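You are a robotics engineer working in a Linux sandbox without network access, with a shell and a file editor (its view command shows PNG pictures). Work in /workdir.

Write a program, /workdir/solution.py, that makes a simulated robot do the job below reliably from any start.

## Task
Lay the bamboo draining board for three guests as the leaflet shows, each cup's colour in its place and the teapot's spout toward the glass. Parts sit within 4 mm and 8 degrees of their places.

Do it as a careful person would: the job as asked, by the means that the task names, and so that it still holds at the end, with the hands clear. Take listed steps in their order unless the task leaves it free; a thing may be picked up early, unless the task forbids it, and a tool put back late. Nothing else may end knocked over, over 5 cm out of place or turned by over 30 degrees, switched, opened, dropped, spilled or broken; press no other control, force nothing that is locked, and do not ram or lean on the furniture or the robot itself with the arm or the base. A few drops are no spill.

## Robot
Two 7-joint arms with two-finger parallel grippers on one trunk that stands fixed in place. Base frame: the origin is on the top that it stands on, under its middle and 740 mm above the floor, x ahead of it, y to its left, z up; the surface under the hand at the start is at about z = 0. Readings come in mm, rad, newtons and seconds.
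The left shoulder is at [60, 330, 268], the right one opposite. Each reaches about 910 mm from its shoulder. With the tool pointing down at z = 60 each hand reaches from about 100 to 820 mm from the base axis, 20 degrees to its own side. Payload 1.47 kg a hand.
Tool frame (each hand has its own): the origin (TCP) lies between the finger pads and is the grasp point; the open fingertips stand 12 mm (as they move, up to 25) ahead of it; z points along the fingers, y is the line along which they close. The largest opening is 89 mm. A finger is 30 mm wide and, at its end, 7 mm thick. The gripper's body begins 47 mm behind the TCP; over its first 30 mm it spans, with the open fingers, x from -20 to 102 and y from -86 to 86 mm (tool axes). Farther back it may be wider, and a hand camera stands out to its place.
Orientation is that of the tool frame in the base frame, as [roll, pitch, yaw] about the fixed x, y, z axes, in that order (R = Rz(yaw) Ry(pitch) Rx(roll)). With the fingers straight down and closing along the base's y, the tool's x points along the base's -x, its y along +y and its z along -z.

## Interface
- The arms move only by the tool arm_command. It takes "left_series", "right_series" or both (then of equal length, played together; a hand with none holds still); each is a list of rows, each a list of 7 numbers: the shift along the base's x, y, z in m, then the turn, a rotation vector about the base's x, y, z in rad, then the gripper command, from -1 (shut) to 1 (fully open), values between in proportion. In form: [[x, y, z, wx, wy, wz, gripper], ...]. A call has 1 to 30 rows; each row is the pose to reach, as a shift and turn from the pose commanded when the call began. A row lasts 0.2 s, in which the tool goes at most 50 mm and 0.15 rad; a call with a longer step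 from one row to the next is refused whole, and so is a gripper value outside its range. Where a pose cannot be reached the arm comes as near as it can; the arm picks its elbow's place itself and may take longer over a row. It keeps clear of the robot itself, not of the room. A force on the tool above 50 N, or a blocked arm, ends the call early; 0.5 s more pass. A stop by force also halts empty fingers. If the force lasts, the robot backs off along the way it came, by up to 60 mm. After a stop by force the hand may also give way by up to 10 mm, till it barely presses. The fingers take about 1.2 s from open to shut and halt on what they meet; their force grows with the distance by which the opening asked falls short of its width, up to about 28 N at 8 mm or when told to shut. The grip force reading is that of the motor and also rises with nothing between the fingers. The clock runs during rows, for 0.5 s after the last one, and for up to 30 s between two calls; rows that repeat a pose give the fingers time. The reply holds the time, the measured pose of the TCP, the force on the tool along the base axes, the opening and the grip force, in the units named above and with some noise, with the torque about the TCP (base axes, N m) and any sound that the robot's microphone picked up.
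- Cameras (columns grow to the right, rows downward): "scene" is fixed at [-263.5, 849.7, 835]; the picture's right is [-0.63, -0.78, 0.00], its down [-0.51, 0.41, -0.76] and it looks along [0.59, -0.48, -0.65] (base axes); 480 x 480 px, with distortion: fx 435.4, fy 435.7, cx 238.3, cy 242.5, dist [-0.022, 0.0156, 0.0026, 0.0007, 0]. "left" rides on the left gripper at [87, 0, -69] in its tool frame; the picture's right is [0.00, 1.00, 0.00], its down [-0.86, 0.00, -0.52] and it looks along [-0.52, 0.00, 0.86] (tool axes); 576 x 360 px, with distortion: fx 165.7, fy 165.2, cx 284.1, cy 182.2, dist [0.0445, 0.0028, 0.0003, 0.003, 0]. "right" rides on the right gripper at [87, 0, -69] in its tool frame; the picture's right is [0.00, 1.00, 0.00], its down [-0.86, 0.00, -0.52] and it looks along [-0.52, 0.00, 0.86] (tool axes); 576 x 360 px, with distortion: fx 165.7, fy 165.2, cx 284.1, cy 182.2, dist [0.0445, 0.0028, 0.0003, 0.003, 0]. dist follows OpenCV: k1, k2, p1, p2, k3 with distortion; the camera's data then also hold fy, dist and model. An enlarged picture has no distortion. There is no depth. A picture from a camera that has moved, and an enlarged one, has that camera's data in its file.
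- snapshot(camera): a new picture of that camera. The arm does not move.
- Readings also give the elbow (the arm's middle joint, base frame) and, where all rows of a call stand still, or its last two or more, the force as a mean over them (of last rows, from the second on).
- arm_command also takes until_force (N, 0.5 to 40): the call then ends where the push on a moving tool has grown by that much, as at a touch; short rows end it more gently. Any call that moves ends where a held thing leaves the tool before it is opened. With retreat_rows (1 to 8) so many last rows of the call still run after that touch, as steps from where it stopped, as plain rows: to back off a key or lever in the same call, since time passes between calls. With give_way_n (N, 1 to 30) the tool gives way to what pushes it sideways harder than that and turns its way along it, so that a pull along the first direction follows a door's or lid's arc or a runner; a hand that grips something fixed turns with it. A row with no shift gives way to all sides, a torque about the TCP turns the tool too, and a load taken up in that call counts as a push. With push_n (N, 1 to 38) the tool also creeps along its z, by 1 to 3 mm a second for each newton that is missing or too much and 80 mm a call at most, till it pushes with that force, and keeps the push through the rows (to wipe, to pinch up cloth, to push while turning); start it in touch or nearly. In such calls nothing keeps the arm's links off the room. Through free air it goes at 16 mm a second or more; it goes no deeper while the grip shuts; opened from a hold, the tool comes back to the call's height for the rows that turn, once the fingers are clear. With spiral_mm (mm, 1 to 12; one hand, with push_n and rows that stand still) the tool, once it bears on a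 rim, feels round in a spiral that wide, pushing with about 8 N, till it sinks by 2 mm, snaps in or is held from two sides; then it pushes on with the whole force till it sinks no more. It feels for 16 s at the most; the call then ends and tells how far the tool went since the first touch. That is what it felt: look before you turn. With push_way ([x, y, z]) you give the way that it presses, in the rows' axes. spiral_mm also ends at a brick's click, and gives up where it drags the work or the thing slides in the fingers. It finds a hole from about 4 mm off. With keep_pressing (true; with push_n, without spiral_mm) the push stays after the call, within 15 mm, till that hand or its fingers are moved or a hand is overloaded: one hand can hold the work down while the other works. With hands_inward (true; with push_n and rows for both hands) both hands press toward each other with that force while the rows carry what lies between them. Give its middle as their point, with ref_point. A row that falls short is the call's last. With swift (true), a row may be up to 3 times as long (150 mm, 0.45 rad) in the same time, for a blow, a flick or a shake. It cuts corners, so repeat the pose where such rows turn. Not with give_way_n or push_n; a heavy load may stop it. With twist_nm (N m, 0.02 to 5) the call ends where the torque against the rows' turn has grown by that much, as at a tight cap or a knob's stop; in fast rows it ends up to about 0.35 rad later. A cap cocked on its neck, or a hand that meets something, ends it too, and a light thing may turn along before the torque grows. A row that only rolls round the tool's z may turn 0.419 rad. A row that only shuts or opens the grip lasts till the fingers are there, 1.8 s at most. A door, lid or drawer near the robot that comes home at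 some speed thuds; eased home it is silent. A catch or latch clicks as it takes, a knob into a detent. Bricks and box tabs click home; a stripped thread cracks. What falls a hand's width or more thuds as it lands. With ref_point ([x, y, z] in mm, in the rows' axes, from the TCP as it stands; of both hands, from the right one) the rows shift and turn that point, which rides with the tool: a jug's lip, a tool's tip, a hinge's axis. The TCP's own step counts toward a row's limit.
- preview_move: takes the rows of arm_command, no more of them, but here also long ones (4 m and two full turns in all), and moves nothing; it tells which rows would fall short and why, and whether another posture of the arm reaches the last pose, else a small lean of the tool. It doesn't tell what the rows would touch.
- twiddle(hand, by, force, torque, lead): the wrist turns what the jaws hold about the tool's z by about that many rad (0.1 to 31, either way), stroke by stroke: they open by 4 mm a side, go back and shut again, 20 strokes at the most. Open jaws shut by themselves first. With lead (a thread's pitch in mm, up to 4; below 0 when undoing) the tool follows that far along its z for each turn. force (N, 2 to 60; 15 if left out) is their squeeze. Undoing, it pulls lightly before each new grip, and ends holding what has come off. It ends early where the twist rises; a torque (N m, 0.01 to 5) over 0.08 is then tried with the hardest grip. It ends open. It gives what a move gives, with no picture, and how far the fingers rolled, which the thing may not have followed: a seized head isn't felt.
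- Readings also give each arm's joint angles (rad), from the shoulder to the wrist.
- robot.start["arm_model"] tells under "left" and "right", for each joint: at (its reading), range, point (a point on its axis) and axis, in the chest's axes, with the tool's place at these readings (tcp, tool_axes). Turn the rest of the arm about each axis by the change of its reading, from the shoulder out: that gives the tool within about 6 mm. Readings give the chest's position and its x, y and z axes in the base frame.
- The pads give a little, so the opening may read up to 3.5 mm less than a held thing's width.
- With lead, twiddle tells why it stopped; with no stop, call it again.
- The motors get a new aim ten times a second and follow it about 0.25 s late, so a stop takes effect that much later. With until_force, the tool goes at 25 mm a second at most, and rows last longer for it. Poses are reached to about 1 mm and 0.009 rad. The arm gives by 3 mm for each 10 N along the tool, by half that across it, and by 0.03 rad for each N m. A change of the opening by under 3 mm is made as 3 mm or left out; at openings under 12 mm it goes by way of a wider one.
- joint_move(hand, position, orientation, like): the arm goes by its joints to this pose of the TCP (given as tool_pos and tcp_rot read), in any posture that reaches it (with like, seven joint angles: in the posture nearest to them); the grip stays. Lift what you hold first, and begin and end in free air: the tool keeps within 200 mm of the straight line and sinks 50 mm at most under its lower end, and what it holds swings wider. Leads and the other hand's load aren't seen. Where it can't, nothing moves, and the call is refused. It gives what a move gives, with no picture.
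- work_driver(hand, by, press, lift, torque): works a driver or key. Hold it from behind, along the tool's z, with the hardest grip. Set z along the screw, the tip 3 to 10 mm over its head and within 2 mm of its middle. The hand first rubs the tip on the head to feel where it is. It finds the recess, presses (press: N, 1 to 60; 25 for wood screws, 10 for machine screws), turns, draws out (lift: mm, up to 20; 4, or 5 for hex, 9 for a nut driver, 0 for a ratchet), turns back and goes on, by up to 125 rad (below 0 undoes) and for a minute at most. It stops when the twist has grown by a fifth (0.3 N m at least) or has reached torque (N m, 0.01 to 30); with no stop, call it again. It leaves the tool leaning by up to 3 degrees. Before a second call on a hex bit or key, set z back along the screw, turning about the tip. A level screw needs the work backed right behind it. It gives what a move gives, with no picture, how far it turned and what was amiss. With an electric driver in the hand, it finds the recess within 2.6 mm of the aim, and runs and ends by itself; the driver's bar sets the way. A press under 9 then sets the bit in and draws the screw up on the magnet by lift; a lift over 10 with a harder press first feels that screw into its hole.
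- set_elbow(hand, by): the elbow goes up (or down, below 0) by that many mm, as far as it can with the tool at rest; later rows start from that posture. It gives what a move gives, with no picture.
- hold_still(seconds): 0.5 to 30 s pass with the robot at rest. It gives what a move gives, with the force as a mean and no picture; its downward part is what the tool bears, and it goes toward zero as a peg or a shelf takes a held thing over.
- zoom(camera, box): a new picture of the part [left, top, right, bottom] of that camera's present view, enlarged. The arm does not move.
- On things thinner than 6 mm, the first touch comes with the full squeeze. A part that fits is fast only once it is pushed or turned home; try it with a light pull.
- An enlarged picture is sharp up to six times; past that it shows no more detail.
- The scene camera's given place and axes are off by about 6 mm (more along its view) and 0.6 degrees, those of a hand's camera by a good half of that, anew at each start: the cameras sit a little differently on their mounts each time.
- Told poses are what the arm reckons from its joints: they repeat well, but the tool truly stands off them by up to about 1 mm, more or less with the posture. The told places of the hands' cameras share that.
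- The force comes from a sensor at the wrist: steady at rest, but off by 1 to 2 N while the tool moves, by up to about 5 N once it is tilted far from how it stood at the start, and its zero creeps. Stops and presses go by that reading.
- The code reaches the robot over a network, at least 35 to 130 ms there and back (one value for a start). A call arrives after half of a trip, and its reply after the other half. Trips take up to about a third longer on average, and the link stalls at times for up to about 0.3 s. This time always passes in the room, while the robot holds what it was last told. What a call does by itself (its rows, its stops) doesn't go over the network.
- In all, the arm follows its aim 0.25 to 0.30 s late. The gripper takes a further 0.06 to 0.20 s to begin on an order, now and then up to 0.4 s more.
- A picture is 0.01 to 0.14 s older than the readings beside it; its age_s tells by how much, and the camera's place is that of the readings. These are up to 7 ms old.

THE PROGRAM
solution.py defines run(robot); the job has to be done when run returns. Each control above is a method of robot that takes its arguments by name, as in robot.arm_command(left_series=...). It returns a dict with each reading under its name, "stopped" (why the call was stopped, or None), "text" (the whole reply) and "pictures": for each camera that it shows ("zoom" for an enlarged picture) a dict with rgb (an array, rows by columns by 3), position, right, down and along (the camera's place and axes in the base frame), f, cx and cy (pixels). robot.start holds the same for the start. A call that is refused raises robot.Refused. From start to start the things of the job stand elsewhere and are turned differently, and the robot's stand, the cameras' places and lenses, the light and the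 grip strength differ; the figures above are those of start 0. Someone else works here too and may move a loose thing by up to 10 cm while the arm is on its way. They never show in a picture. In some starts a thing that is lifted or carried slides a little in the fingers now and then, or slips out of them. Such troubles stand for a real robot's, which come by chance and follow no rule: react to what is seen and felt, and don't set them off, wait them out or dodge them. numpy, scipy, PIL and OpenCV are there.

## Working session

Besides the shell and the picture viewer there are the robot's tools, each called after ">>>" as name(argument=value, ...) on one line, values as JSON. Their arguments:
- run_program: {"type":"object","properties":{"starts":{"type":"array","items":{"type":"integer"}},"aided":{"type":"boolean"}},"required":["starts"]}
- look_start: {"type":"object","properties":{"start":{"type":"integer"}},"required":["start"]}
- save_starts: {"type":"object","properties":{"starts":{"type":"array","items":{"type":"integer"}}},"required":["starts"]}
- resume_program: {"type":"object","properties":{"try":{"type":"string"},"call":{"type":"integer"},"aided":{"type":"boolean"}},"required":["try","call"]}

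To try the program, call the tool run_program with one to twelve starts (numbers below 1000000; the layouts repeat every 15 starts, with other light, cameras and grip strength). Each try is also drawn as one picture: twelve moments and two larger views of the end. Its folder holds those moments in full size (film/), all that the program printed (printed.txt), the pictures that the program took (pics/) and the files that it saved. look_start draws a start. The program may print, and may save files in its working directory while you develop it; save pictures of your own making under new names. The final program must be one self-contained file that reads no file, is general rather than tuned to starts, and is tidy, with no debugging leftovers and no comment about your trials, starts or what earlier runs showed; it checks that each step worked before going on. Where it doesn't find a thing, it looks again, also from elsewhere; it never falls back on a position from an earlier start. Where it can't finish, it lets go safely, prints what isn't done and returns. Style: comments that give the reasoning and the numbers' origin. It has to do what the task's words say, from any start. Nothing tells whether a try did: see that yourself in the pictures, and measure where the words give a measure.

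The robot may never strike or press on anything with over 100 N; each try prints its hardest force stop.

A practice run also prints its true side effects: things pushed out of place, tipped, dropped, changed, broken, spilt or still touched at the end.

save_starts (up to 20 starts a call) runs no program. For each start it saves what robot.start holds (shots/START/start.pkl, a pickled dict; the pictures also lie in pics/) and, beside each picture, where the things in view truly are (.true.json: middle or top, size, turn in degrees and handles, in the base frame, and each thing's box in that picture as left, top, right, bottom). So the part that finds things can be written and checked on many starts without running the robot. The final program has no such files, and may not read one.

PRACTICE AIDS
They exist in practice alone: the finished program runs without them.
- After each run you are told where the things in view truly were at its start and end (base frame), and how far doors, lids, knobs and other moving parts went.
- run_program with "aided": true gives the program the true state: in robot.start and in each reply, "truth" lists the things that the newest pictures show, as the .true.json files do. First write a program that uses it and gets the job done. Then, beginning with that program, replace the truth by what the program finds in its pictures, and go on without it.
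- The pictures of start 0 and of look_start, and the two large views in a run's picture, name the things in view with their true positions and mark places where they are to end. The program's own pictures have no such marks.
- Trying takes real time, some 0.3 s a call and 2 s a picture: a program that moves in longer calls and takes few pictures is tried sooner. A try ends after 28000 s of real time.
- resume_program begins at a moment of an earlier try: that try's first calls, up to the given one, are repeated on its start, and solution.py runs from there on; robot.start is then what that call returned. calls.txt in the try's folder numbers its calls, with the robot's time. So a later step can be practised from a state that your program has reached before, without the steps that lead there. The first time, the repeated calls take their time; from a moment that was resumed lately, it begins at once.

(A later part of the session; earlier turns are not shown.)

```bash
cd /workdir; cat src/50_scene.py
```

```text
# ---------------------------------------------------------------------------
# What stands where.
# ---------------------------------------------------------------------------

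# Support for a pose: bare wood gives up to 0.3, a round thing of another kind
# up to 0.6, and the thing itself from 0.6 in deep shade to nearly 1.
THERE, FOUND, SURE = 0.4, 0.5, 0.8
# From close by, bare wood gives under 0.1, and a dark part in the hand's shade as little as 0.3.
GONE = 0.22
# A part on its side is told by its silhouette, and any two straight edges side by side give that up to 0.55.
FOUND_LYING = 0.58


class Thing:
    """A thing with the pose that it was last seen in, kept relative to whatever carries it."""

    def __init__(self, name, shape, pose=None, base=None, seat=None, sink=0.0):
        self.name, self.kind, self.base, self.seat, self.sink = name, shape, base, seat, sink
        self.shape = shape  # its kind, unless it lies on its side
        self.carrier, self.offset = None, pose

    @property
    def pose(self):
        return self.offset if self.carrier is None else self.carrier.pose @ self.offset

    def put(self, pose, carrier=None):
        self.carrier, self.offset = carrier, pose if carrier is None else inverse(carrier.pose) @ pose

    @property
    def state(self):
        return self.shape, self.carrier, self.offset

    @state.setter
    def state(self, state):
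        self.shape, self.carrier, self.offset = state

    def swap(self, other):
        self.state, other.state = other.state, self.state

    @property
    def has_fallen(self):
        return self.shape is not self.kind

    def stand_up(self):
        """Count a held part as righted, with the end upward from which the hand has come."""
        shape = self.shape
        offsets = [self.offset @ upright(0, 0, 0, turn) @ shape.stands for turn in np.arange(0, 6.28, shape.period)]
        self.shape, self.offset = shape.righted, min(offsets, key=lambda offset: offset[2, 2])

    @property
    def footing(self):
        """The pose that a grip goes by: a round part can be taken with upright pads however it leans, a coaster can't."""
        return self.pose if self.kind is COASTER else levelled(self.pose)

    @property
    def goal(self):
        return self.base.pose @ self.seat

    def sits(self, pose):
        """Seats leave 1.2 to 2.5 mm of play and are 5 mm deep or more, so a part on a seat's edge stands high or askew."""
        error = inverse(self.goal) @ self.shape.turned_like(pose, self.goal)
        return (np.hypot(*error[:2, 3]) < 3.5 and -4 < error[2, 3] < 2.5
                and tilt_of(error) < np.radians(3.5) and abs(yaw_of(error)) < np.radians(5))

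    @property
    def is_home(self):
        return self.base is None or (self.carrier is self.base and self.base.is_home and self.sits(self.pose))

    def seen_at(self, pose):
        """In its seat a part stands on the seat's floor, which is known better than a picture tells."""
        if self.base.is_home and not self.has_fallen and self.sits(pose):
            self.put(upright(*pose[:2, 3], self.goal[2, 3], yaw_of(pose)), self.base)
        else:
            self.put(pose)

    @property
    def points(self):
        return apply(self.pose, np.vstack(self.shape.hulls))

    @property
    def surround(self):
        """What a picture of it should hold."""
        return 1.2 * self.points - 0.2 * self.points.mean(axis=0)

    def blocks(self):
        """Its body in the base frame, as rows like those of Shape.body with the yaw added."""
        pose, rows = self.pose, []
        for (x, y, length, width, rounding, top, slant), hull in zip(self.shape.body, self.shape.hulls):
            askew = top / 2 * np.sin(tilt_of(pose))
            rows.append((*apply(pose, (x, y, top / 2))[:2], length, width, rounding + askew,
                         apply(pose, hull)[:, 2].max(), slant, yaw_of(pose)))
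        return rows


def gap(points, blocks):
    """The least distance from these points to the blocks, which are solid down to the table: 100 mm at most, 0 or less inside."""
    def sideways(points, blocks):
        x, y, length, width, rounding, _, slant, yaw = blocks.T
        dx, dy, cos, sin = points[:, :1] - x, points[:, 1:2] - y, np.cos(yaw), np.sin(yaw)
        along, across = dx * cos + dy * sin, dy * cos - dx * sin - slant * points[:, 2:]
        return np.hypot(np.maximum(abs(along) - length, 0), np.maximum(abs(across) - width, 0)) - rounding

    middle = points.mean(axis=0, keepdims=True)
    near = blocks[sideways(middle, blocks)[0] < np.linalg.norm(points - middle, axis=1).max() + 100]
    aside, above = sideways(points, near), points[:, 2:] - near[:, 5]
    return np.where(above > 0, np.hypot(np.maximum(aside, 0), above), aside).min(initial=100.0)


def around(pose, reach):
    x, y = pose[:2, 3]
    return x - reach, x + reach, y - reach, y + reach


class Scene:
    def __init__(self):
        self.stand, self.wall = Thing("stand", STAND, np.eye(4)), Thing("wall", WALL)
        self.board, self.leaflet = Thing("board", BOARD), Thing("leaflet", LEAFLET)
        named = {"board": self.board}
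        for name, shape, base, place, sink in STEPS:
            named[name] = Thing(name, shape, None, named[base], upright(*place), sink)
        self.parts = [named[step[0]] for step in STEPS]
        self.table = self.last_loss = None
        self.begun = False  # until a part has been picked up, all are on the table

    def lay_out(self, board):
        self.board.put(board)
        self.last_loss = board
        y = board[1, 3]
        self.wall.put(upright(0, y + TABLE_HALF))
        self.table = (0, TABLE_FRONT, y - TABLE_HALF + 20, y + TABLE_HALF - 20)

    def known(self, *but):
        return [thing for thing in (self.stand, self.wall, self.board, self.leaflet, *self.parts)
                if thing.offset is not None and thing not in but]

    def blocks(self, *but):
        return np.array([row for thing in self.known(*but) for row in thing.blocks()])

    def lost(self):
        return [part for part in self.parts if part.offset is None]

    def loose(self):
        return [part for part in self.parts if part.offset is not None and part.carrier is None]

    def forget(self, thing):
        """Whatever stood on it is no longer known either."""
        for part in self.parts:
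            if part.carrier is thing:
                self.forget(part)
        self.last_loss = thing.pose
        thing.state = thing.kind, None, None

    def unhidden(self, thing, views):
        """These views, less what other things hide of this one: only what stands higher than its edges can."""
        level = apply(thing.pose, thing.shape.edges[:, :3])[:, 2].min()
        hulls = [apply(other.pose, hull) for other in self.known(thing, self.wall) for hull in other.shape.hulls]
        hulls = [np.maximum(hull, (-np.inf, -np.inf, level)) for hull in hulls if hull[:, 2].max() > level + 1]
        return [view.behind(hulls) for view in views]

    def measure(self, thing, views, reach, freedom):
        """The best pose within reach (mm) of where a thing is thought to be, its support, and how much of it shows."""
        if not views:
            return thing.pose, 0.0, 0.0
        shape, guess = thing.shape, thing.pose
        views = self.unhidden(thing, views)
        best = best_fit(shape, [guess], views, freedom)
        if best[1] < SURE and best[2] > 0:
            guesses = search(shape, views, around(guess, reach), 2, guess[2, 3])
            guesses = [shape.turned_like(pose, guess) for pose in guesses]
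            if freedom is ASKEW:
                guesses += [tipped for pose in (guess, *guesses[:1]) for tipped in tipped_ways(shape, pose, views[0].eye)]
            if isinstance(thing.carrier, Arm) and best[1] < FOUND:
                guesses += slid_ways(guess) + swivelled_ways(guess, thing.carrier.pose, shape.width)
            other = best_fit(shape, guesses, views, freedom)
            # A sliver of an outline fits anywhere, so another pose must show enough and be clearly better.
            if other[1] > best[1] + 0.08 and other[2] > min(0.3, best[2]):
                best = other
        log("   measure", dump("measure", views, name=thing.name, guess=guess, result=best, freedom=freedom, held=isinstance(thing.carrier, Arm)), thing.name, "moved", (best[0] - guess)[:3, 3], "tilt", np.degrees(tilt_of(best[0])), "yaw", np.degrees(wrap(yaw_of(best[0]) - yaw_of(guess))), "sup", best[1], "seen", best[2], true_error(thing, best[0]))  #D
        return best

    def guesses(self, kind, views, area, count):
        """(shape, pose, freedom) for where parts of a kind may be: on the table, or on the board and what is laid on it."""
        board, outline = np.array(self.board.blocks()), self.board.points
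        x0, y0 = np.maximum(area[::2], outline[:, :2].min(axis=0))
        x1, y1 = np.minimum(area[1::2], outline[:, :2].max(axis=0))

        def on_table(shape):
            return [pose for pose in search(shape, views, area, count) if gap(pose[None, :3, 3], board) > 0]

        def on_board(shape, levels):
            return [pose for level in levels if self.begun and x0 < x1 and y0 < y1
                    for pose in search(shape, views, (x0, x1, y0, y1), 2, level)]

        # An outline is still found from 3 mm above or below, so levels 6 mm apart miss nothing.
        seats = [part.goal[2, 3] + up for part in self.parts if part.kind is kind and part.base.is_home for up in (0, 6)]
        yield from ((kind, pose, FLAT) for pose in on_table(kind))
        yield from ((kind, pose, ASKEW) for pose in on_board(kind, {6 * round(level / 6) - 1 for level in (29, 35, 41, 47, *seats)}))
        if self.begun and kind in LYING:
            shape = LYING[kind]
            for pose in on_table(shape) + on_board(shape, (BOARD_TOP, BOARD_TOP + 10)):
                yield shape, refit_lying(shape, pose, showing(shape, pose, views)), ASKEW
        if self.begun and kind is COASTER:
            yield from ((shape, pose, FLAT) for shape in (UPTURNED, ON_END) for pose in on_table(shape))
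            yield from ((UPTURNED, pose, ASKEW) for pose in on_board(UPTURNED, (29, 35, 41, 47)))
            for pose in self.leaning(views):
                # It may just as well lean on another part, and then lies only roughly in the plane that was searched.
                loosely = fit(UPTURNED, pose, showing(UPTURNED, pose, views), 3 * ASKEW, (10, 8, 6, 5, 4, 3))
                yield from itertools.product((COASTER, UPTURNED), (pose, loosely), [ASKEW])

    def leaning(self, views):
        """Guesses for a coaster that has one end on the table and the other on an edge of the board.

        Its length makes that 20 degrees at the least, and steps of 7 degrees move its ends by 6 mm.
        """
        for side, (length, distance) in enumerate(((180, 110), (110, 180)) * 2):
            for slope in np.radians(range(20, 63, 7)):
                frame = (self.board.pose @ upright(0, 0, 0, side * np.pi / 2)
                         @ pose_of((0, -distance, BOARD_TOP), (slope, 0, 0)))
                for pose in search(UPTURNED, [view.within(frame) for view in views], (-length, length, -60, 0), 1):
                    yield frame @ pose

    def find(self, things, views, area):
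        """Give poses to these lost parts: the best borne out among those that stand clear of all else."""
        candidates = []
        for kind, count in Counter(thing.kind for thing in things).items():
            # The edges of known parts are accounted for, and could pass for this kind's; but it may stand on some of them.
            bases = [base for part in self.parts if part.kind is kind and part.base.is_home for base in (part.base, part.base.base)]
            hulls = [apply(other.pose, hull) for other in self.known(*bases) if other in self.parts for hull in other.shape.hulls]
            unexplained = [view.behind(hulls) for view in views]
            for shape, pose, freedom in self.guesses(kind, unexplained, area, 3 + 2 * count):
                pose, score, seen = best_fit(shape, [pose], showing(shape, pose, unexplained), freedom)
                if score > (FOUND if shape is kind else FOUND_LYING) and seen > 0.5:
                    # A longer outline is less likely to match by chance, or to match a part of something else.
                    candidates.append((score * np.sqrt(len(shape.edges)), kind, shape, pose))
        log("   candidates", [(round(c[0] / np.sqrt(len(c[2].edges)), 2), c[1] is not c[2], c[3][:3, 3].round().tolist()) for c in candidates] if len(things) < 4 else "")  #D
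        for _, kind, shape, pose in sorted(candidates, key=lambda candidate: -candidate[0]):
            for thing in [thing for thing in things if thing.kind is kind and thing.offset is None][:1]:
                # Its middle, from just above where a seat would hold it, must be free of all else.
                core = np.maximum(np.vstack([shape.hulls[0] * 0.7, (0, 0, 0)]), (-np.inf, -np.inf, thing.sink + 2))
                if gap(apply(pose, core), self.blocks()) > 0:
                    thing.shape = shape
                    thing.put(pose)
        self.sort_by_colour(things, views)
        for thing in things:
            if thing.offset is not None:
                thing.seen_at(thing.pose)
        log("   find", dump("find", views, area=area, names=[thing.name for thing in things], known={thing.name: thing.pose for thing in self.known()}), [(thing.name, None if thing.pose is None else thing.pose[:3, 3].round().tolist()) for thing in things])  #D

    @staticmethod
    def sort_by_colour(things, views):
        """Share out the poses among the cups of each kind so that each gets the one of its colour."""
        for kind in (AROMA_CUP, TASTING_CUP):
            cups = [thing for thing in things if thing.kind is kind]
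            found = [(cup.state, tint_inside(cup.shape, cup.pose, views)) for cup in cups if cup.offset is not None]
            order = min(itertools.permutations(cups, len(found)), key=lambda order: sum(
                np.linalg.norm(tint - TINTS[cup.name.split()[0]]) for cup, (_, tint) in zip(order, found)))
            for cup in cups:
                cup.state = kind, None, None
            for cup, (state, _) in zip(order, found):
                cup.state = state

    def find_leaflet(self, views):
        """It stands beyond the board and faces the robot; its lower edge leads to it."""
        x, y = self.board.pose[:2, 3]
        guesses = search(LEAFLET, views, (x + 110, TABLE_FRONT, y - 300, y + 300), 3, yaws=-np.pi / 2 + np.arange(-0.5, 0.5, 0.02))
        pose, score, _ = best_fit(LEAFLET, guesses, views, FLAT * 7, (30, 20, 12, 8, 5, 3, 2))
        log("   leaflet", pose[:3, 3] if pose is not None else None, score)  #D
        if score > THERE:
            self.leaflet.put(pose)
```

```bash
cd /workdir; cat src/60_planner.py
```

```text
# ---------------------------------------------------------------------------
# Choosing the arm, the grip and the way.
# ---------------------------------------------------------------------------

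OPEN_TO_PICK, OPEN_TO_LEAVE = 14, 10  # wider than the part, both sides together
HOVER = 60.0                          # of the fingertips or a part's foot over their aim, for a first look
DRAG = 70.0                           # over half of a coaster's length, the most that it can reach over the board
RELAY = 2.5                           # the cost of setting a part down on its way
TALL = 200.0                          # the stand, the leaflet and the wall are taller, the parts lower
# (radius, greatest azimuth) by which a way may go: round the leaflet, off the wall, or out from beside the trunk.
DETOURS = (None, (430, np.pi), (330, np.pi), (400, 0.9), (330, 0.4))
LEANS = (0.0, 0.17, -0.17, 0.35, -0.35, 0.52, -0.52)


def grips_for(shape):
    """The tool's poses in a part's frame, each with a cost for being less than the plain one."""
    # The teapot is held by its belly, with the spout toward the camera or away from it.
    angles = [end + off for end in (0, np.pi) for off in (0, 0.4, -0.4)] if shape is TEAPOT else [0.0]
    # A coaster can be held toward one end, as far as the 30 mm pads stay on it; but
    # the farther out it is held, the likelier it is to fall end over end if it slips.
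    shifts = (0, 12, -12, 23, -23, 34, -34) if shape in (COASTER, UPTURNED) else [0]
    for lean, angle, shift in itertools.product(LEANS, angles, shifts):
        # A leaning finger is set so that the part's axis runs slantwise over its pad from near the lower corner.
        aside = 20 * np.sin(lean)
        height = shape.tips + (15 - abs(aside)) * abs(np.sin(lean))
        grip = tool_pose((shift, 0, height), angle, lean) @ pose_of((-aside, 0, -fingertip(shape.width)))
        yield 6 * abs(lean) + abs(np.sin(angle)) + (shift / 20) ** 2, grip


def slanted_grip(shape):
    """For a fallen part: the tool leans 45 degrees toward its x, and as far the other way once that points up."""
    x, z, lean = shape.slant
    return tool_pose((x, 0, z), np.pi * (lean > 0), lean) @ pose_of((0, 0, 12 - fingertip(shape.width)))


def hover_height(shape):
    return shape.height - shape.tips + HOVER


@dataclass
class Plan:
    cost: float
    arm: Arm = None
    pick: np.ndarray = None  # the tool's pose on the part
    spot: np.ndarray = None  # where on the table the part goes first; None if it goes straight to its place or onto its foot


class Planner:
    def __init__(self, scene, arms):
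        self.scene, self.arms = scene, arms
        self.refused = []  # (arm, tool pose) that the robot turned out not to reach

    def link_room(self, arm, tool):
        """The robot keeps its links off itself but not off the wall or the leaflet."""
        tall = [row for thing in (self.scene.wall, self.scene.leaflet) if thing.offset is not None for row in thing.blocks()]
        return gap(arm.link_points(tool), np.array(tall)) - LINK_RADIUS

    def berth(self, arm, points):
        """How far these points of a hand lie beyond where the robot may refuse to go, for fear of meeting itself.

        Its previews keep up to 80 mm off a column's axis, and 135 mm off the other arm's from the shoulder up.
        """
        return min((np.hypot(*(points[:, :2] - other.shoulder[:2]).T)
                    - np.where((other is not arm) & (points[:, 2] > 200), 135, 80)).min() for other in self.arms)

    def strain(self, arm, tool, rise, opening, blocks):
        """How awkward it is to come down to this pose from so far above it; infinite if it can't be done."""
        slack = min(arm.slack(tool), arm.slack(raised(tool, rise)))
        twist = abs(arm.stance_of(tool)[3])
        if slack < 0 or twist > MAX_TWIST or any(
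                other is arm and apart(pose, tool) < 12 and np.abs(pose - tool)[:3, :3].max() < 0.3
                for other, pose in self.refused):
            return np.inf
        points = apply(tool, hand_points(round(opening)))
        # What is lower than the fingertips is what the part stands on.
        room = min(gap(points, blocks[blocks[:, 5] > points[:, 2].min() - 0.5]), self.link_room(arm, tool),
                   gap(arm.wrist_at(tool)[None], blocks[blocks[:, 5] < TALL]) - LINK_RADIUS)
        berth = min(self.berth(arm, points), self.berth(arm, points + rise * UP))
        if room < 3 or berth < -20 or points[:, 2].min() < 1:
            return np.inf
        bend = min(arm.bend(tool), arm.bend(raised(tool, rise)))
        return ((max(0, 15 - room) / 10) ** 2 + (max(0, 40 - slack) / 30) ** 2 + (max(0, 10 - berth) / 8) ** 2
                + (max(0, 0.5 - bend) / 0.25) ** 2 + 0.05 * twist ** 2)

    def best_turn(self, arm, thing, pose, grip, rise, opening, gone=()):
        """The strain and the tool's pose for the best of the ways round in which the part is the same."""
        blocks = self.scene.blocks(thing, *gone)
        tools = [pose @ upright(0, 0, 0, turn) @ grip for turn in np.arange(0, 6.28, thing.shape.period or np.pi / 12)]
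        return min(((self.strain(arm, tool, rise, opening, blocks), tool) for tool in tools), key=lambda pair: pair[0])

    def best_place(self, arm, thing, goal, grip):
        return self.best_turn(arm, thing, goal, grip, thing.sink + HOVER, thing.shape.width + OPEN_TO_LEAVE)

    def picks(self, thing, pose, gone=()):
        """All workable (cost, arm, grip, tool) for the part at this pose, the best first."""
        rise, opening = hover_height(thing.shape), thing.shape.width + OPEN_TO_PICK
        options = [(cost + strain, arm, grip, tool) for arm in self.arms for cost, grip in grips_for(thing.shape)
                   for strain, tool in [self.best_turn(arm, thing, pose, grip, rise, opening, gone)]]
        return sorted((option for option in options if option[0] < np.inf), key=lambda option: option[0])

    def best_move(self, thing, picks, goal):
        best = Plan(np.inf)
        for cost, arm, grip, tool in picks:
            if cost >= best.cost:
                break
            cost += self.best_place(arm, thing, goal, grip)[0]
            if cost < best.cost:
                best = Plan(cost, arm, tool)
        return best

    def free_spots(self, thing, arms):
        """Open places on the table, those first that are handy for these arms and not far from the part."""
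        _, front, y0, y1 = self.scene.table
        blocks, spots = self.scene.blocks(thing), []
        for x, y in itertools.product(np.arange(110, front - 150, 30), np.arange(y0 + 80, y1 - 80, 30)):
            room = gap(np.array([(x, y, 0)]), blocks) - thing.shape.radius
            if room > 25:
                stretch = max(80, *(arm.stretch(x, y) for arm in arms))
                spots.append((stretch + 4 * max(0, 45 - room) + 0.1 * apart(thing.pose, upright(x, y)), x, y))
        chosen = []
        for _, x, y in sorted(spots):
            if all(apart(spot, upright(x, y)) > 80 for spot in chosen):
                chosen.append(upright(x, y))
        turns = np.arange(0, thing.shape.period, np.pi / 3) if thing.shape.period else [0.0]
        return [spot @ upright(0, 0, 0, turn) for spot in chosen[:4] for turn in turns]

    def plan_for(self, thing):
        """Straight to its place if that is easy, else by way of the table, to change the grip or the hand."""
        picks = self.picks(thing, thing.footing)
        best = self.best_move(thing, picks, thing.goal)
        if picks and best.cost > 4:
            for spot in self.free_spots(thing, [picks[0][1]]) + self.free_spots(thing, self.arms):
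                first = self.best_move(thing, picks, spot)
                # A poor grip counts only half for a part that is merely set down on the table.
                cost = first.cost / 2 + RELAY
                if cost < best.cost:
                    cost += self.best_move(thing, self.picks(thing, spot), thing.goal).cost
                    if cost < best.cost:
                        best = Plan(cost, first.arm, first.pick, spot)
        return best

    def plan_upright(self, thing):
        """Stand a fallen part up where it lies, or first carry it to where there is room for that."""
        shape = thing.shape
        grip, rise, opening = slanted_grip(shape), hover_height(shape), shape.width + OPEN_TO_PICK

        def from_here(pose):
            return min((Plan(strain, arm, tool) for arm in self.arms
                        for strain, tool in [self.best_turn(arm, thing, pose, grip, rise, opening)]),
                       key=lambda plan: plan.cost)

        best, picks = from_here(thing.footing), self.picks(thing, thing.footing)
        for spot in self.free_spots(thing, [picks[0][1]]) if picks and best.cost > RELAY else []:
            first = self.best_move(thing, picks, spot)
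            cost = first.cost + RELAY + from_here(spot).cost
            if cost < best.cost:
                best = Plan(cost, first.arm, first.pick, spot)
        return best

    def plan(self, thing):
        """The coasters are all alike, so the loose one that is easiest to move takes this one's part."""
        twins = [part for part in self.scene.parts if part is thing or (
            part.kind is thing.kind is COASTER and part.offset is not None and not part.is_home)]
        plans = []
        for twin in twins:
            thing.swap(twin)
            plans.append((self.plan_upright(thing) if thing.has_fallen else self.plan_for(thing), twin))
            thing.swap(twin)
        best, twin = min(plans, key=lambda pair: pair[0].cost)
        if best.cost == np.inf:
            raise NoRoom(f"no hand has room to move the {thing.name}")
        thing.swap(twin)
        return best

    def plan_aside(self, thing):
        """To some open place on the table."""
        picks = self.picks(thing, thing.footing)
        for spot in self.free_spots(thing, [picks[0][1]]) if picks else []:
            best = self.best_move(thing, picks, spot)
            if best.arm is not None and apart(spot, thing.pose) > 80:
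                return Plan(best.cost, best.arm, best.pick, spot)
        raise NoRoom(f"no hand has room to move the {thing.name} aside")

    def in_the_way(self, thing):
        """The parts that have to go before a hand gets at this one, the uppermost first; None if that would not help.

        With all its neighbours gone, each that leaves room after all is let back, the early steps first.
        """
        pose = thing.footing
        gone = [part for part in self.scene.parts
                if part is not thing and part.offset is not None and apart(part.pose, pose) < 170]
        if not self.picks(thing, pose, gone):
            return None
        for part in gone:
            others = [other for other in gone if other is not part]
            if part.carrier not in gone and self.picks(thing, pose, others):
                gone = others
        return gone[::-1]

    def plan_drag(self, thing):
        """The arm, its shut fingers' pose on the part's top, and the shift from there toward the most open table."""
        points, blocks = thing.points, self.scene.blocks(thing)
        top = points[points[:, 2] > points[:, 2].max() - 3].mean(axis=0)
        headings = np.arange(0, 6.28, np.pi / 12)
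        shift = max((upright(DRAG * np.cos(heading), DRAG * np.sin(heading)) for heading in headings),
                    key=lambda shift: gap(apply(shift, points) * (1, 1, 0), blocks))
        # The fingers follow the part down, to the table if it gets away from under them.
        end = raised(shift, 10 - top[2])
        strain, arm, tool = min(((6 * abs(lean) + sum(self.strain(arm, pose, HOVER, 0, blocks) for pose in (tool, end @ tool)), arm, tool)
                                 for arm, heading, lean in itertools.product(self.arms, headings, LEANS)
                                 for tool in [tool_pose(top, heading, lean) @ pose_of((0, 0, -fingertip(0)))]),
                                key=lambda option: option[0])
        if strain == np.inf:
            raise NoRoom(f"no hand has room to move the {thing.name}")
        return arm, tool, shift

    def way(self, arm, goal, detours):
        """Stances that lead to a pose over everything, and no higher than needed: a part that slips falls less far.

        The first is straight over the hand and the last straight over the goal.
        """
        held = [thing for thing in self.scene.parts if thing.carrier is arm]
        # Someone may have moved a loose part by up to 100 mm, and a lost one may be anywhere, even on the board.
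        unsure = [drum(part.shape.radius + 100, part.points[:, 2].max(), *part.pose[:2, 3]) for part in self.scene.loose()]
        unsure += [drum(2000, BOARD_TOP + part.shape.height) for part in self.scene.lost()]
        blocks = np.vstack([self.scene.blocks(*held), *((*block, 0) for block in (drum(2000, 0), *unsure))])
        points = np.vstack([hand_points(round(arm.opening)),
                            *(apply(thing.offset, np.vstack(thing.shape.hulls)) for thing in held)])

        tall = blocks[:, 5] > TALL

        def tall_room(tool):
            """Off what can't be passed over; the robot's berth has a margin of its own, and gets 20 mm's credit."""
            hand = apply(tool, points)
            return min(gap(hand, blocks[tall]), self.berth(arm, hand) + 20)

        if gap(apply(goal, points), blocks[tall]) < 1:
            raise OutOfReach(f"no room there for the {arm.side} hand")
        tight = [(tool, tall_room(tool)) for tool in (arm.aim, goal)]

        def is_clear(tool, room):
            # Where a way begins or ends close to something tall, the room need only grow from there.
            needed = min(room, *(least - 1 + apart(tool, end) / 8 for end, least in tight))
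            return (arm.slack(tool) >= -3 and gap(apply(tool, points), blocks[~tall]) >= room
                    and tall_room(tool) >= needed and self.link_room(arm, tool) >= 2)

        def clear(a, b, room):
            change = np.abs(b - a)
            count = 2 + int((change[0] + a[0] * change[1] + change[2] + 100 * change[3] + 300 * change[4]) / 20)
            return all(is_clear(arm.tool_at(stance), room) for stance in np.linspace(a, b, count))

        ends = np.array([arm.stance_of(arm.aim), arm.stance_of(goal)])
        # A detour has to save 90 mm of height.
        options = sorted(itertools.product(np.arange(ends[:, 2].min(), 460, 15), detours),
                         key=lambda option: option[0] + 90 * bool(option[1]))
        for room, (height, detour) in itertools.product((20, 10, 2), options):
            stances = list(np.maximum(ends, (-np.inf, -np.inf, height, -np.inf, -np.inf)))
            if detour:
                radius, azimuth = detour
                stances[1:1] = [np.array([radius, np.clip(end[1], -azimuth, azimuth), *end[2:]]) for end in stances]
            if all(clear(a, b, room) for a, b in zip(stances, stances[1:])):
                return stances
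        raise OutOfReach(f"no clear way for the {arm.side} hand")
```

```bash
cd /workdir; sed -n 1,270p src/70_job.py
```

```text
# ---------------------------------------------------------------------------
# The job.
# ---------------------------------------------------------------------------

TOUCH = 5.0         # N; the force reading is off by up to 2 N while the tool moves
SQUEEZE = 5.0       # mm, for about 17 N; fingers told to shut would snap at a part as it slips, and throw it over
FULL_SQUEEZE = 9.0  # for pressing on a part, and for the coasters: they can't fall over, but swivel when held off their middle
SURVEY_HEIGHT = 300  # of the TCP, which keeps the fingertips over the leaflet's 265 mm
PARK_HEIGHT = 450    # over the other hand's camera, and so out of its pictures
TRIES = 18           # for one part; every fifth goes to a fresh look at everything
# Twists at which the camera's 120 degrees add up to a circle.  From one place a round thing
# passes for a smaller one nearer by, so a search has to see everything from two.
ALL_ROUND = (-2.1, 0.0, 2.1)
TWICE_ROUND = (-2.6, -1.56, -0.52, 0.52, 1.56, 2.6)


class Job:
    def __init__(self, robot):
        self.arms = [Arm(robot, side) for side in ("left", "right")]
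        self.scene = Scene()
        self.planner = Planner(self.scene, self.arms)
        self.parked = set()

    # Moving about.

    def follow(self, arm, stances):
        rise = stances[0][2] - arm.aim[2, 3]
        if rise > 1 and not arm.slide(raised(arm.aim, rise)):
            raise Trouble(f"the {arm.side} hand could not rise")
        for a, b in zip(stances, stances[1:]):
            # The joints bow a way by about 12 mm in 160, which is within the room left for it.
            # A leaning tool strays from the blend as it twists or tips, so it goes in shorter pieces too.
            radius, _, height, twist, lean = abs(b - a)
            pieces = 1 + int(max(np.hypot(radius, height) / 160, lean / 0.55, twist * max(abs(a[4]), abs(b[4])) / 0.8))
            for stance in np.linspace(a, b, pieces + 1)[1:]:
                arm.swing(arm.tool_at(stance))

    def travel(self, arm, goal):
        """Straight up, across by the joints, and straight down to the goal."""
        stances = self.planner.way(arm, goal, DETOURS)
        log("  travel", arm.side, np.array(stances))  #D
        self.parked.discard(arm)
        try:
            self.follow(arm, stances)
        except OutOfReach:
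            # The robot knows its own body better; the widest detour keeps farthest from it.
            self.follow(arm, self.planner.way(arm, goal, DETOURS[-1:]))
        if not arm.slide(goal):
            raise OutOfReach(f"the {arm.side} hand could not come down")

    def park(self, arm):
        """High up and out to its own side, as far as the wall lets it."""
        if arm not in self.parked:
            sideways = self.scene.wall.pose[1, 3] - 150 - arm.shoulder[1]
            goal = arm.tool_at((330, min(0.9 * arm.outward, np.arcsin(np.clip(sideways / 330, -0.3, 1))), PARK_HEIGHT, 0, 0))
            try:
                self.travel(arm, goal)
            except OutOfReach:
                # High over everything, the robot can be left to find its own way round its body.
                arm.slide(raised(arm.aim, PARK_HEIGHT - arm.aim[2, 3]))
                arm.swing(goal)
            self.parked.add(arm)

    def use(self, arm):
        for other in self.arms:
            if other is not arm:
                self.park(other)

    def look_from(self, arm, x, y, height, look, twists=ALL_ROUND):
        """The pictures that look() takes as the wrist turns, from over this point or as near to it as is easy."""
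        self.use(arm)
        radius, azimuth, *_ = arm.stance_of(tool_pose((x, y, height), 0))
        azimuth, views = np.clip(azimuth, -MAX_AZIMUTH, MAX_AZIMUTH), []
        for twist in sorted(twists, reverse=bool(arm.stance_of(arm.aim)[3] > 0)):
            # Near the other arm the robot may refuse; a look from farther back then has to do.
            for limit in (560, 460, 360):
                try:
                    self.travel(arm, arm.tool_at((np.clip(radius, 330, limit), azimuth, height, twist, 0)))
                except OutOfReach:
                    continue
                views += look()
                break
        return views

    def handiest(self, x, y):
        return min(self.arms, key=lambda arm: arm.stretch(x, y))

    # Finding things.

    def look_at_board(self, arm, count):
        """In so many pictures side by side."""
        cuts = np.linspace(-175, 175, count + 1)
        return [view for left, right in zip(cuts, cuts[1:]) for view in arm.look_at(
            apply(self.scene.board.pose, corners((left - 10, right + 10, -110, 110, BOARD_TOP, 100))))]

    def find_board(self):
        """Nothing is known yet, so the hands stay high, each in front of its own shoulder."""
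        for arm in self.arms:
            arm.slide(raised(arm.aim, max(0, SURVEY_HEIGHT + 30 - arm.aim[2, 3])))
        views = []
        for twist, azimuth in ((0, -0.4), (2, -0.3), (-2, -0.3)):
            # The hand that is farther over on the other's side makes room first.
            for arm in sorted(self.arms, key=lambda arm: arm.outward * arm.aim[1, 3]):
                arm.swing(arm.tool_at((420, azimuth * arm.outward, SURVEY_HEIGHT + 30, twist, 0)))
                views += arm.look_wide(2)
            guesses = search(BOARD, views, (100, 650, -650, 650), 3)
            # The cameras' mounts are not measured yet, so pictures disagree by some millimetres.
            pose, score, _ = best_fit(BOARD, guesses, views, FLAT * 7, (12, 8, 5, 3, 2))
            log("board", pose[:3, 3], score)  #D
            if score > THERE:
                self.scene.lay_out(pose)
                return
        raise Trouble("the board is not to be seen")

    def survey(self):
        """Each hand looks all round from two stations on its side, and measures its mount on the board."""
        scene, views = self.scene, []
        for arm in self.arms:
            x, y = scene.board.pose[:2, 3]
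            high = [view for aside in (430, 150)
                    for view in self.look_from(arm, 350, y + arm.outward * aside, SURVEY_HEIGHT, lambda: arm.look_wide(3))]
            low = self.look_from(arm, x, y, 180, lambda: self.look_at_board(arm, 2))
            arm.mount, pose = fit_mount(BOARD, scene.board.pose, high + low)
            score, _ = support(BOARD, pose, low)
            log("mount", arm.mount[:3, 3], Rotation.from_matrix(arm.mount[:3, :3]).as_rotvec() * 1000, pose[:3, 3], np.degrees(yaw_of(pose)), score)  #D
            if score < FOUND:
                raise Trouble("the board is not where it was first seen")
            scene.board.put(pose)
            views += high
        scene.find_leaflet(views)
        scene.find(scene.parts, views, scene.table)

    def look_for_lost(self, x, y, reach):
        """Look all round from over a point for whatever is missing."""
        lost = self.scene.lost()
        if lost:
            arm = self.handiest(x, y)
            views = self.look_from(arm, x, y, SURVEY_HEIGHT, lambda: arm.look_wide(3), TWICE_ROUND)
            x0, x1, y0, y1 = self.scene.table
            self.scene.find(lost, views, (max(x0, x - reach), min(x1, x + reach), max(y0, y - reach), min(y1, y + reach)))

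    def look_everywhere(self):
        """A part on its side is recognised only from within some 250 mm, so the stations stand close together."""
        y = self.scene.board.pose[1, 3]
        stations = [upright(x, y + aside) for x in (220, 460) for aside in (-450, -150, 150, 450)]
        for station in sorted(stations, key=lambda station: apart(station, self.scene.last_loss)):
            self.look_for_lost(*station[:2, 3], 450)

    def check_board(self, views):
        """Measure the board afresh: a hand's errors then drop out of its aim."""
        scene = self.scene
        pose, score, seen = scene.measure(scene.board, views, 130, UPRIGHT)
        # From low down, the parts on it may leave too little in sight to tell anything.
        if seen > 0.25:
            if score < FOUND:
                raise Trouble("the board is not to be seen")
            scene.board.put(pose)

    def check_board_round(self, arm, place, reach):
        self.check_board(arm.look_at(corners((*around(place, reach), BOARD_TOP, BOARD_TOP))))

    def check_neighbours(self, arm, place, thing):
        """Someone may have moved a thing by up to 100 mm, and the hand needs some 90 mm round it."""
        scene = self.scene
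        views = arm.look_at(corners((*around(place, 170), 0, 50)))
        for other in (scene.board, *scene.loose()):
            if other is not thing and gap(place[None, :3, 3] * (1, 1, 0), np.array(other.blocks())) < 100:
                last = other.state
                _, score, seen = scene.measure(other, views, 6, FLAT)
                # If it turns up nowhere else, it may just be in shade, and its place is still kept clear of.
                if score < THERE and seen > 0.5 and not self.look_nearby(other, views):
                    other.state = last

    def look_nearby(self, thing, views):
        """Search these pictures for a thing that is not where it was; tells whether it turned up."""
        scene, last = self.scene, thing.pose
        if thing is scene.board:
            pose, score, seen = scene.measure(thing, views, 130, FLAT)
            thing.put(pose)
            return score > FOUND and seen > 0.3
        scene.forget(thing)
        scene.find([thing], views, around(last, 140))
        return thing.offset is not None

    def check_face(self, thing, views):
        """Only its hollows tell which way up a coaster lies: they give 0.4 or more, and its plain underside nothing."""
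        views = self.scene.unhidden(thing, views)
        score, seen = support(HOLLOWS, fit(COASTER, thing.pose, views, UPRIGHT), views)
        log("   face", score, seen)  #D
        shape = COASTER if score > GONE else UPTURNED
        if seen > 0.5 and shape is not thing.shape:
            thing.state = shape, None, thing.pose
            raise Trouble(f"the {thing.name} lies the other way up")

    def sight(self, arm, thing, freedom):
        """Measure a part from close by.  If it is gone, look for it, and have the step begun again."""
        views = arm.look_at(thing.surround)
        pose, score, seen = self.scene.measure(thing, views, 12, freedom)
        if score < GONE or seen < 0.25:
            x, y = thing.pose[:2, 3]
            if not self.look_nearby(thing, arm.look_wide(2)):
                self.look_for_lost(x, y, 250)
            raise Trouble(f"the {thing.name} is not where it was")
        thing.seen_at(pose)
        if thing.shape in (COASTER, UPTURNED):
            self.check_face(thing, views)

    def inspect(self):
        """Measure everything on the board from all round, and check the cups' colours."""
        scene = self.scene
        x, y = scene.board.pose[:2, 3]
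        arm = self.handiest(x, y)
        views = self.look_from(arm, x, y, 220, lambda: self.look_at_board(arm, 3))
        self.check_board(views)
        for part in scene.parts:
            if part.carrier is not None:
                # Little shows of a part that bears another; how that one stands tells the rest.
                freedom = FLAT if any(other.carrier is part for other in scene.parts) else ASKEW
                pose, score, seen = scene.measure(part, views, 6, freedom)
                if seen > 0.7 and not (score > THERE and part.sits(pose)):
                    # Nothing that was laid is touched again without a closer look.
                    x, y = part.pose[:2, 3]
                    arm = self.handiest(x, y)
                    close = self.look_from(arm, x, y, 170, lambda: arm.look_at(part.surround))
                    pose, score, seen = scene.measure(part, close, 12, freedom)
                if seen > 0.7 and score > GONE:
                    part.seen_at(pose)
                elif seen > 0.7:
                    scene.forget(part)
                log("  inspect", part.name, None if part.offset is None else (inverse(part.goal) @ part.pose)[:3, 3], part.is_home)  #D
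        scene.sort_by_colour([part for part in scene.parts if part.carrier is not None], views)

    # Handling a part.

    def approach(self, arm, tool, rise):
        """Go to so far over a pose; one that the arm turns out not to reach is not planned again."""
        try:
            self.travel(arm, raised(tool, rise))
            if not arm.reaches(tool):
                raise OutOfReach(f"the {arm.side} hand does not reach down there")
        except OutOfReach:
            self.planner.refused.append((arm, tool))
            raise

    def lower(self, arm, tool):
        """Come down feeling for a touch; what is met on the way is left again at once."""
        if not arm.slide(tool, 5, until_force=TOUCH):
            log("  stopped", arm.stopped, (arm.pose - tool)[:3, 3])  #D
            arm.slide(raised(arm.aim, 20))
            raise Trouble(f"the {arm.side} hand met something")

    def pick(self, thing, plan):
        arm, shape, planned = plan.arm, thing.shape, thing.footing
        grip, opening = inverse(planned) @ plan.pick, shape.width + OPEN_TO_PICK
        on_table, was_home = planned[2, 3] < 3 and tilt_of(thing.pose) < 0.03, thing.is_home
        self.use(arm)
        # The fingers narrow before they set out and widen only over the part.
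        arm.grip(min(arm.asked, opening))
        self.approach(arm, plan.pick, hover_height(shape))
        arm.grip(opening)
        self.check_neighbours(arm, planned, thing)
        # Look from the hover, from just over the part, and with the fingers round it.
        for rise, freedom in ((shape.height - shape.tips + 10, FLAT), (0, UPRIGHT)):
            self.sight(arm, thing, freedom if on_table else ASKEW)
            if thing.is_home and not was_home:
                raise Trouble(f"the {thing.name} is in its place after all")
            tool = shape.turned_like(thing.footing, planned) @ grip
            if apart(tool, plan.pick) > 10 or self.planner.strain(arm, tool, 0, opening, self.scene.blocks(thing)) == np.inf:
```

```bash
cd /workdir; sed -n 270,530p src/70_job.py; cat dev/hooks.py
```

```text
            if apart(tool, plan.pick) > 10 or self.planner.strain(arm, tool, 0, opening, self.scene.blocks(thing)) == np.inf:
                raise Trouble(f"things have moved round the {thing.name}")
            self.lower(arm, raised(tool, rise))
        self.sight(arm, thing, UPRIGHT if on_table else ASKEW)
        arm.grip(shape.width - (FULL_SQUEEZE if thing.kind is COASTER else SQUEEZE))
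        log("  gripped", arm.opening, "offset", (inverse(arm.pose) @ thing.pose)[:3, 3])  #D
        if arm.is_empty or arm.opening > shape.width + 2.5:
            arm.grip(opening)
            raise Trouble(f"the fingers did not close on the {thing.name} as they should")
        thing.put(thing.pose, arm)
        self.scene.begun = True
        self.check_hold(thing)
        arm.slide(raised(arm.aim, 20), 7)
        self.check_hold(thing)
        if thing.pose[2, 3] < planned[2, 3] + 10:
            # Half of the lift went into sliding, so the pads have lost its widest place: better to grip afresh.
            arm.slide(raised(arm.aim, -20), 2, until_force=TOUCH)
            self.let_go(thing, planned, False)
            raise Trouble(f"the {thing.name} has slid in the fingers")

    def check_hold(self, thing):
        """Measure how a part sits in the fingers, where it may have slid."""
        arm = thing.carrier
        if arm.is_empty:
            raise Trouble(f"the {thing.name} has slipped")
        # In the slanted grip the rim is seen edge-on, which tells nothing sure.
        if abs(thing.offset[2, 2]) > 0.8:
            pose, score, _ = self.scene.measure(thing, arm.look_at(thing.surround), 12, ASKEW)
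            log("  hold", arm.opening, (inverse(arm.pose) @ pose)[:3, 3])  #D
            if score > THERE:
                thing.put(pose, arm)

    def goal_seen(self, thing, spot, reach):
        """Where the held part is to go, by a fresh look."""
        if spot is not None:
            return spot
        arm, base = thing.carrier, thing.base
        self.check_board_round(arm, thing.goal, reach)
        if base is not self.scene.board:
            pose, score, seen = self.scene.measure(base, arm.look_at(base.points), 3, FLAT)
            if seen > 0.5 and score < GONE:
                self.scene.forget(base)
                raise Trouble(f"the {base.name} is not where it was")
            if seen > 0.5 and score > 0.65:
                base.put(pose, base.carrier)
        return thing.goal

    def carry(self, thing, spot, sink):
        """Bring the held part over its goal, and once more if the goal has moved or the part has swivelled meanwhile."""
        arm, goal = thing.carrier, thing.goal if spot is None else spot
        for _ in range(4):
            strain, tool = self.planner.best_place(arm, thing, goal, inverse(thing.offset))
            if strain == np.inf:
                break
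            try:
                self.approach(arm, tool, sink + HOVER)
            except OutOfReach:
                continue
            finally:
                self.check_hold(thing)
            planned, goal = goal, self.goal_seen(thing, spot, 150)
            self.check_neighbours(arm, goal, thing)
            if apart(planned, goal) < 10 and tilt_of(thing.pose) < 0.2:
                return goal
        raise NoRoom(f"the {arm.side} hand has no room to set the {thing.name} down")

    def place(self, thing, spot):
        """Set the held part into its seat, or down on this spot of the table."""
        arm, sink = thing.carrier, thing.sink if spot is None else 0
        goal = self.carry(thing, spot, sink)

        def aim(rise):
            return raised(thing.shape.turned_like(goal, thing.pose) @ inverse(thing.offset), rise)

        self.lower(arm, aim(sink + 5))
        for attempt in range(4):
            self.check_hold(thing)
            goal = self.goal_seen(thing, spot, 110)
            arm.slide(aim(sink + 2))
            log("  over", (inverse(goal) @ thing.pose)[:3, 3], "tool err", (arm.pose - arm.aim)[:3, 3])  #D
            arm.slide(aim(-8), 2, until_force=TOUCH - 1)
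            log("  down", (inverse(goal) @ thing.pose)[:3, 3], bool(arm.stopped))  #D
            if attempt > 0 and thing.pose[2, 3] - goal[2, 3] > 3:
                # Twice on the seat's edge: the aim is off by more than the play, so feel round for the seat.
                arm.grip(thing.shape.width - FULL_SQUEEZE)
                arm.slide(arm.aim, push_n=6, spiral_mm=4, push_way=[0, 0, -1])
                log("  spiral", (inverse(goal) @ thing.pose)[:3, 3], arm.reply["text"][:500])  #D
                self.check_hold(thing)
            if thing.pose[2, 3] - goal[2, 3] < 3 or attempt == 3:
                break
            arm.slide(raised(arm.aim, 5))
        self.let_go(thing, goal, spot is None)

    def let_go(self, thing, goal, on_base):
        arm, shape = thing.carrier, thing.shape
        pose = shape.turned_like(thing.pose, goal)
        arm.grip(shape.width + OPEN_TO_LEAVE)
        thing.put(pose if on_base else upright(*pose[:2, 3], goal[2, 3], yaw_of(pose)), thing.base if on_base else None)
        # Slowly, in case the part clings to a pad.
        arm.slide(raised(arm.aim, shape.height - shape.tips + 15), 12)
        if on_base:
            self.check_board_round(arm, goal, 110)
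            self.sight(arm, thing, ASKEW)
        log("  left", (inverse(thing.goal if on_base else goal) @ thing.pose)[:3, 3], "home", thing.is_home)  #D

    def let_down(self, thing, spots):
        """With the hand leaning as it is, lower a part that may hang anyhow till the table bears it."""
        arm = thing.carrier
        for spot in spots:
            radius, azimuth, *_ = arm.stance_of(tool_pose(spot[:3, 3], 0))
            try:
                self.travel(arm, arm.tool_at((radius, azimuth, 150, 0, arm.stance_of(arm.aim)[4])))
                break
            except OutOfReach:
                continue
        # Twice a touch is enough to swivel it level again.
        arm.slide(raised(arm.aim, -arm.aim[2, 3]), 5, until_force=2 * TOUCH)

    def free_hand(self, thing):
        """Set a held part down anywhere on the table, or find where it fell."""
        arm = thing.carrier
        spots = self.planner.free_spots(thing, [arm])
        for spot in spots if not arm.is_empty else []:
            try:
                return self.place(thing, spot)
            except NoRoom:
                continue
            except Trouble as trouble:
                log("TROUBLE (free_hand)", trouble)  #D
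                break
        if not arm.is_empty:
            self.let_down(thing, spots)
        # Even a part that has slipped may have landed between the fingertips.
        arm.grip(thing.shape.width + OPEN_TO_LEAVE)
        self.look_again_for(thing)

    def look_again_for(self, thing):
        """Find a part that has got away, and see what it has done to the laid ones."""
        x, y = thing.pose[:2, 3]
        self.scene.forget(thing)
        self.look_for_lost(x, y, 300)
        if any(part.carrier is not None for part in self.scene.parts):
            self.inspect()

    def move(self, thing, plan):
        log(thing.name, "plan", plan.cost, plan.arm.side, plan.arm.stance_of(plan.pick), None if plan.spot is None else plan.spot[:2, 3])  #D
        try:
            self.pick(thing, plan)
            if thing.has_fallen and plan.spot is None:
                thing.stand_up()
                self.free_hand(thing)
            else:
                self.place(thing, plan.spot)
        except Trouble as trouble:
            log("TROUBLE (move)", trouble)  #D
            if thing.carrier is plan.arm:
                self.free_hand(thing)
            raise

    def take_stock(self):
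        """When a step keeps failing, something is not where it is thought to be: look at everything afresh."""
        for arm in self.arms:
            self.park(arm)
        self.inspect()
        for part in self.scene.loose():
            self.scene.forget(part)
        self.look_for_lost(*self.scene.board.pose[:2, 3], 450)
        self.look_everywhere()

    def drag(self, thing):
        """Pull a part clear with the fingertips on its top: rubber holds on it better than it does on wood."""
        arm, tool, shift = self.planner.plan_drag(thing)
        log(thing.name, "drag", arm.side, arm.stance_of(tool), shift[:2, 3], "tilt", np.degrees(tilt_of(thing.pose)))  #D
        self.use(arm)
        arm.grip(0)
        self.approach(arm, tool, HOVER)
        planned = thing.pose
        self.sight(arm, thing, ASKEW)
        if apart(planned, thing.pose) > 5:
            raise Trouble(f"the {thing.name} has moved")
        arm.slide(raised(tool, -5), 5, until_force=TOUCH - 1)
        log("  touched", (arm.pose - tool)[:3, 3], bool(arm.stopped))  #D
        arm.slide(shift @ arm.aim, 3, push_n=TOUCH - 1, push_way=[0, 0, -1])
        log("  dragged", (arm.pose - tool)[:3, 3], arm.stopped)  #D
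        arm.slide(raised(arm.pose, HOVER))
        self.look_again_for(thing)

    def set_aside(self, thing):
        """Bring a part out into the open, after whatever hems it in."""
        others = self.planner.in_the_way(thing)
        if others is None:
            return self.drag(thing)
        for part in (*others, thing):
            self.move(part, self.planner.plan_aside(part))

    def advance(self, thing):
        """Do the one thing that brings this part nearer to its place."""
        # Parts that are up on the board or on another, but not in their places; the uppermost first.
        strays = [part for part in reversed(self.scene.parts)
                  if part is not thing and part.offset is not None and part.pose[2, 3] > 10 and not part.is_home]
        if thing.offset is None:
            self.look_everywhere()
        elif strays:
            self.set_aside(strays[0])
        else:
            try:
                plan = self.planner.plan(thing)
            except NoRoom:
                self.set_aside(thing)
            else:
                self.move(thing, plan)

    def lay_parts(self):
        """Work on the first part that is not in its place; after any trouble, go on from what is then seen."""
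        tries = dict.fromkeys(self.scene.parts, 0)
        while waiting := [part for part in self.scene.parts if not part.is_home]:
            thing = waiting[0]
            tries[thing] += 5 if thing.offset is None else 1
            if tries[thing] > TRIES:
                raise Trouble(f"giving up on the {thing.name}")
            try:
                if tries[thing] % 5 == 0:
                    self.take_stock()
                else:
                    self.advance(thing)
            except Trouble as trouble:
                print(trouble)
                log("TROUBLE", trouble)  #D

    def work(self):
        self.find_board()
        self.survey()
        self.look_everywhere()
        for _ in range(3):
            self.lay_parts()
            self.inspect()
            if all(part.is_home for part in self.scene.parts):
                break

    def retire(self):
        for arm in self.arms:
            try:
                self.park(arm)
            except Trouble as trouble:
                print(trouble)


def run(robot):
    job = Job(robot)
    try:
        job.work()
    except Trouble as trouble:
        print(trouble)
    if job.scene.table is not None:
        job.retire()
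    undone = [part.name for part in job.scene.parts if not part.is_home]
    print("Not done: " + ", ".join(undone) if undone else "The board is laid.")

import pickle as _pk, time as _tm, os as _os
_LOG = open('log.txt', 'w')
_S = dict(n=0, truth=None, t=0.0)
def log(*a):
    print(f"{_S['t']:6.1f}", *[np.round(x, 2).tolist() if isinstance(x, np.ndarray) else (round(float(x), 2) if isinstance(x, (float, np.floating)) else x) for x in a], file=_LOG); _LOG.flush()
def _pack(views):
    return [dict(jpg=cv2.imencode('.jpg', v.rgb, [cv2.IMWRITE_JPEG_QUALITY, 97, cv2.IMWRITE_JPEG_SAMPLING_FACTOR, cv2.IMWRITE_JPEG_SAMPLING_FACTOR_444])[1], tool=v.tool, told=v.told, camera=v.camera, f=v.f, centre=v.centre, free=np.packbits(v.free)) for v in views]
_DUMP = open('dump.pkl', 'wb')
def dump(kind, views, **extra):
    _S['n'] += 1
    _pk.dump(dict(kind=kind, n=_S['n'], t=_S['t'], views=_pack(views), truth=_S['truth'], **extra), _DUMP); _DUMP.flush()
    return _S['n']
def true_error(thing, pose):
    if not _S['truth']: return ''
    c = apply(pose, (0, 0, thing.shape.height / 2)); key = thing.name.split()[-1]
    T = [t for t in _S['truth'] if key in t['name']]
    if not T: return ''
    t = min(T, key=lambda t: np.linalg.norm(c - t['centre']))
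    return 'err %s ttilt %s' % (np.round(c - t['centre'], 1).tolist(), t.get('tilt'))
class _Spy:
    def __init__(self, robot): self._r = robot
    def __getattr__(self, name):
        f = getattr(self._r, name)
        if name in ('start', 'Refused'): return f
        def call(**k):
            try: r = f(**k)
            except self._r.Refused as e:
                log('REFUSED', name, str(e)[:300], {a: np.round(b, 2).tolist() for a, b in k.items() if a in ('position', 'orientation')}); raise
            _S['t'] = r.get('time_s', _S['t'])
            if r.get('truth'): _S['truth'] = r['truth']['things'] if isinstance(r['truth'], dict) else r['truth']
            if name != 'zoom' and name != 'preview_move':
                if r.get('stopped') and 'as much as was asked' not in r['stopped']: log('STOPPED', name, r['stopped'][:300])
                for l in r['text'].splitlines():
                    if 'sound' in l.lower() or 'heard' in l.lower(): log('SOUND', l[:200])
            if name == 'preview_move' and 'every row is in reach' not in r['text']: log('PREVIEW', r['text'][:400])
            return r
        return call
_run = run
def run(robot):
    t0 = _tm.time()
    try: _run(_Spy(robot))
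    finally: log('real', _tm.time() - t0, 'cpu', _tm.process_time())
```

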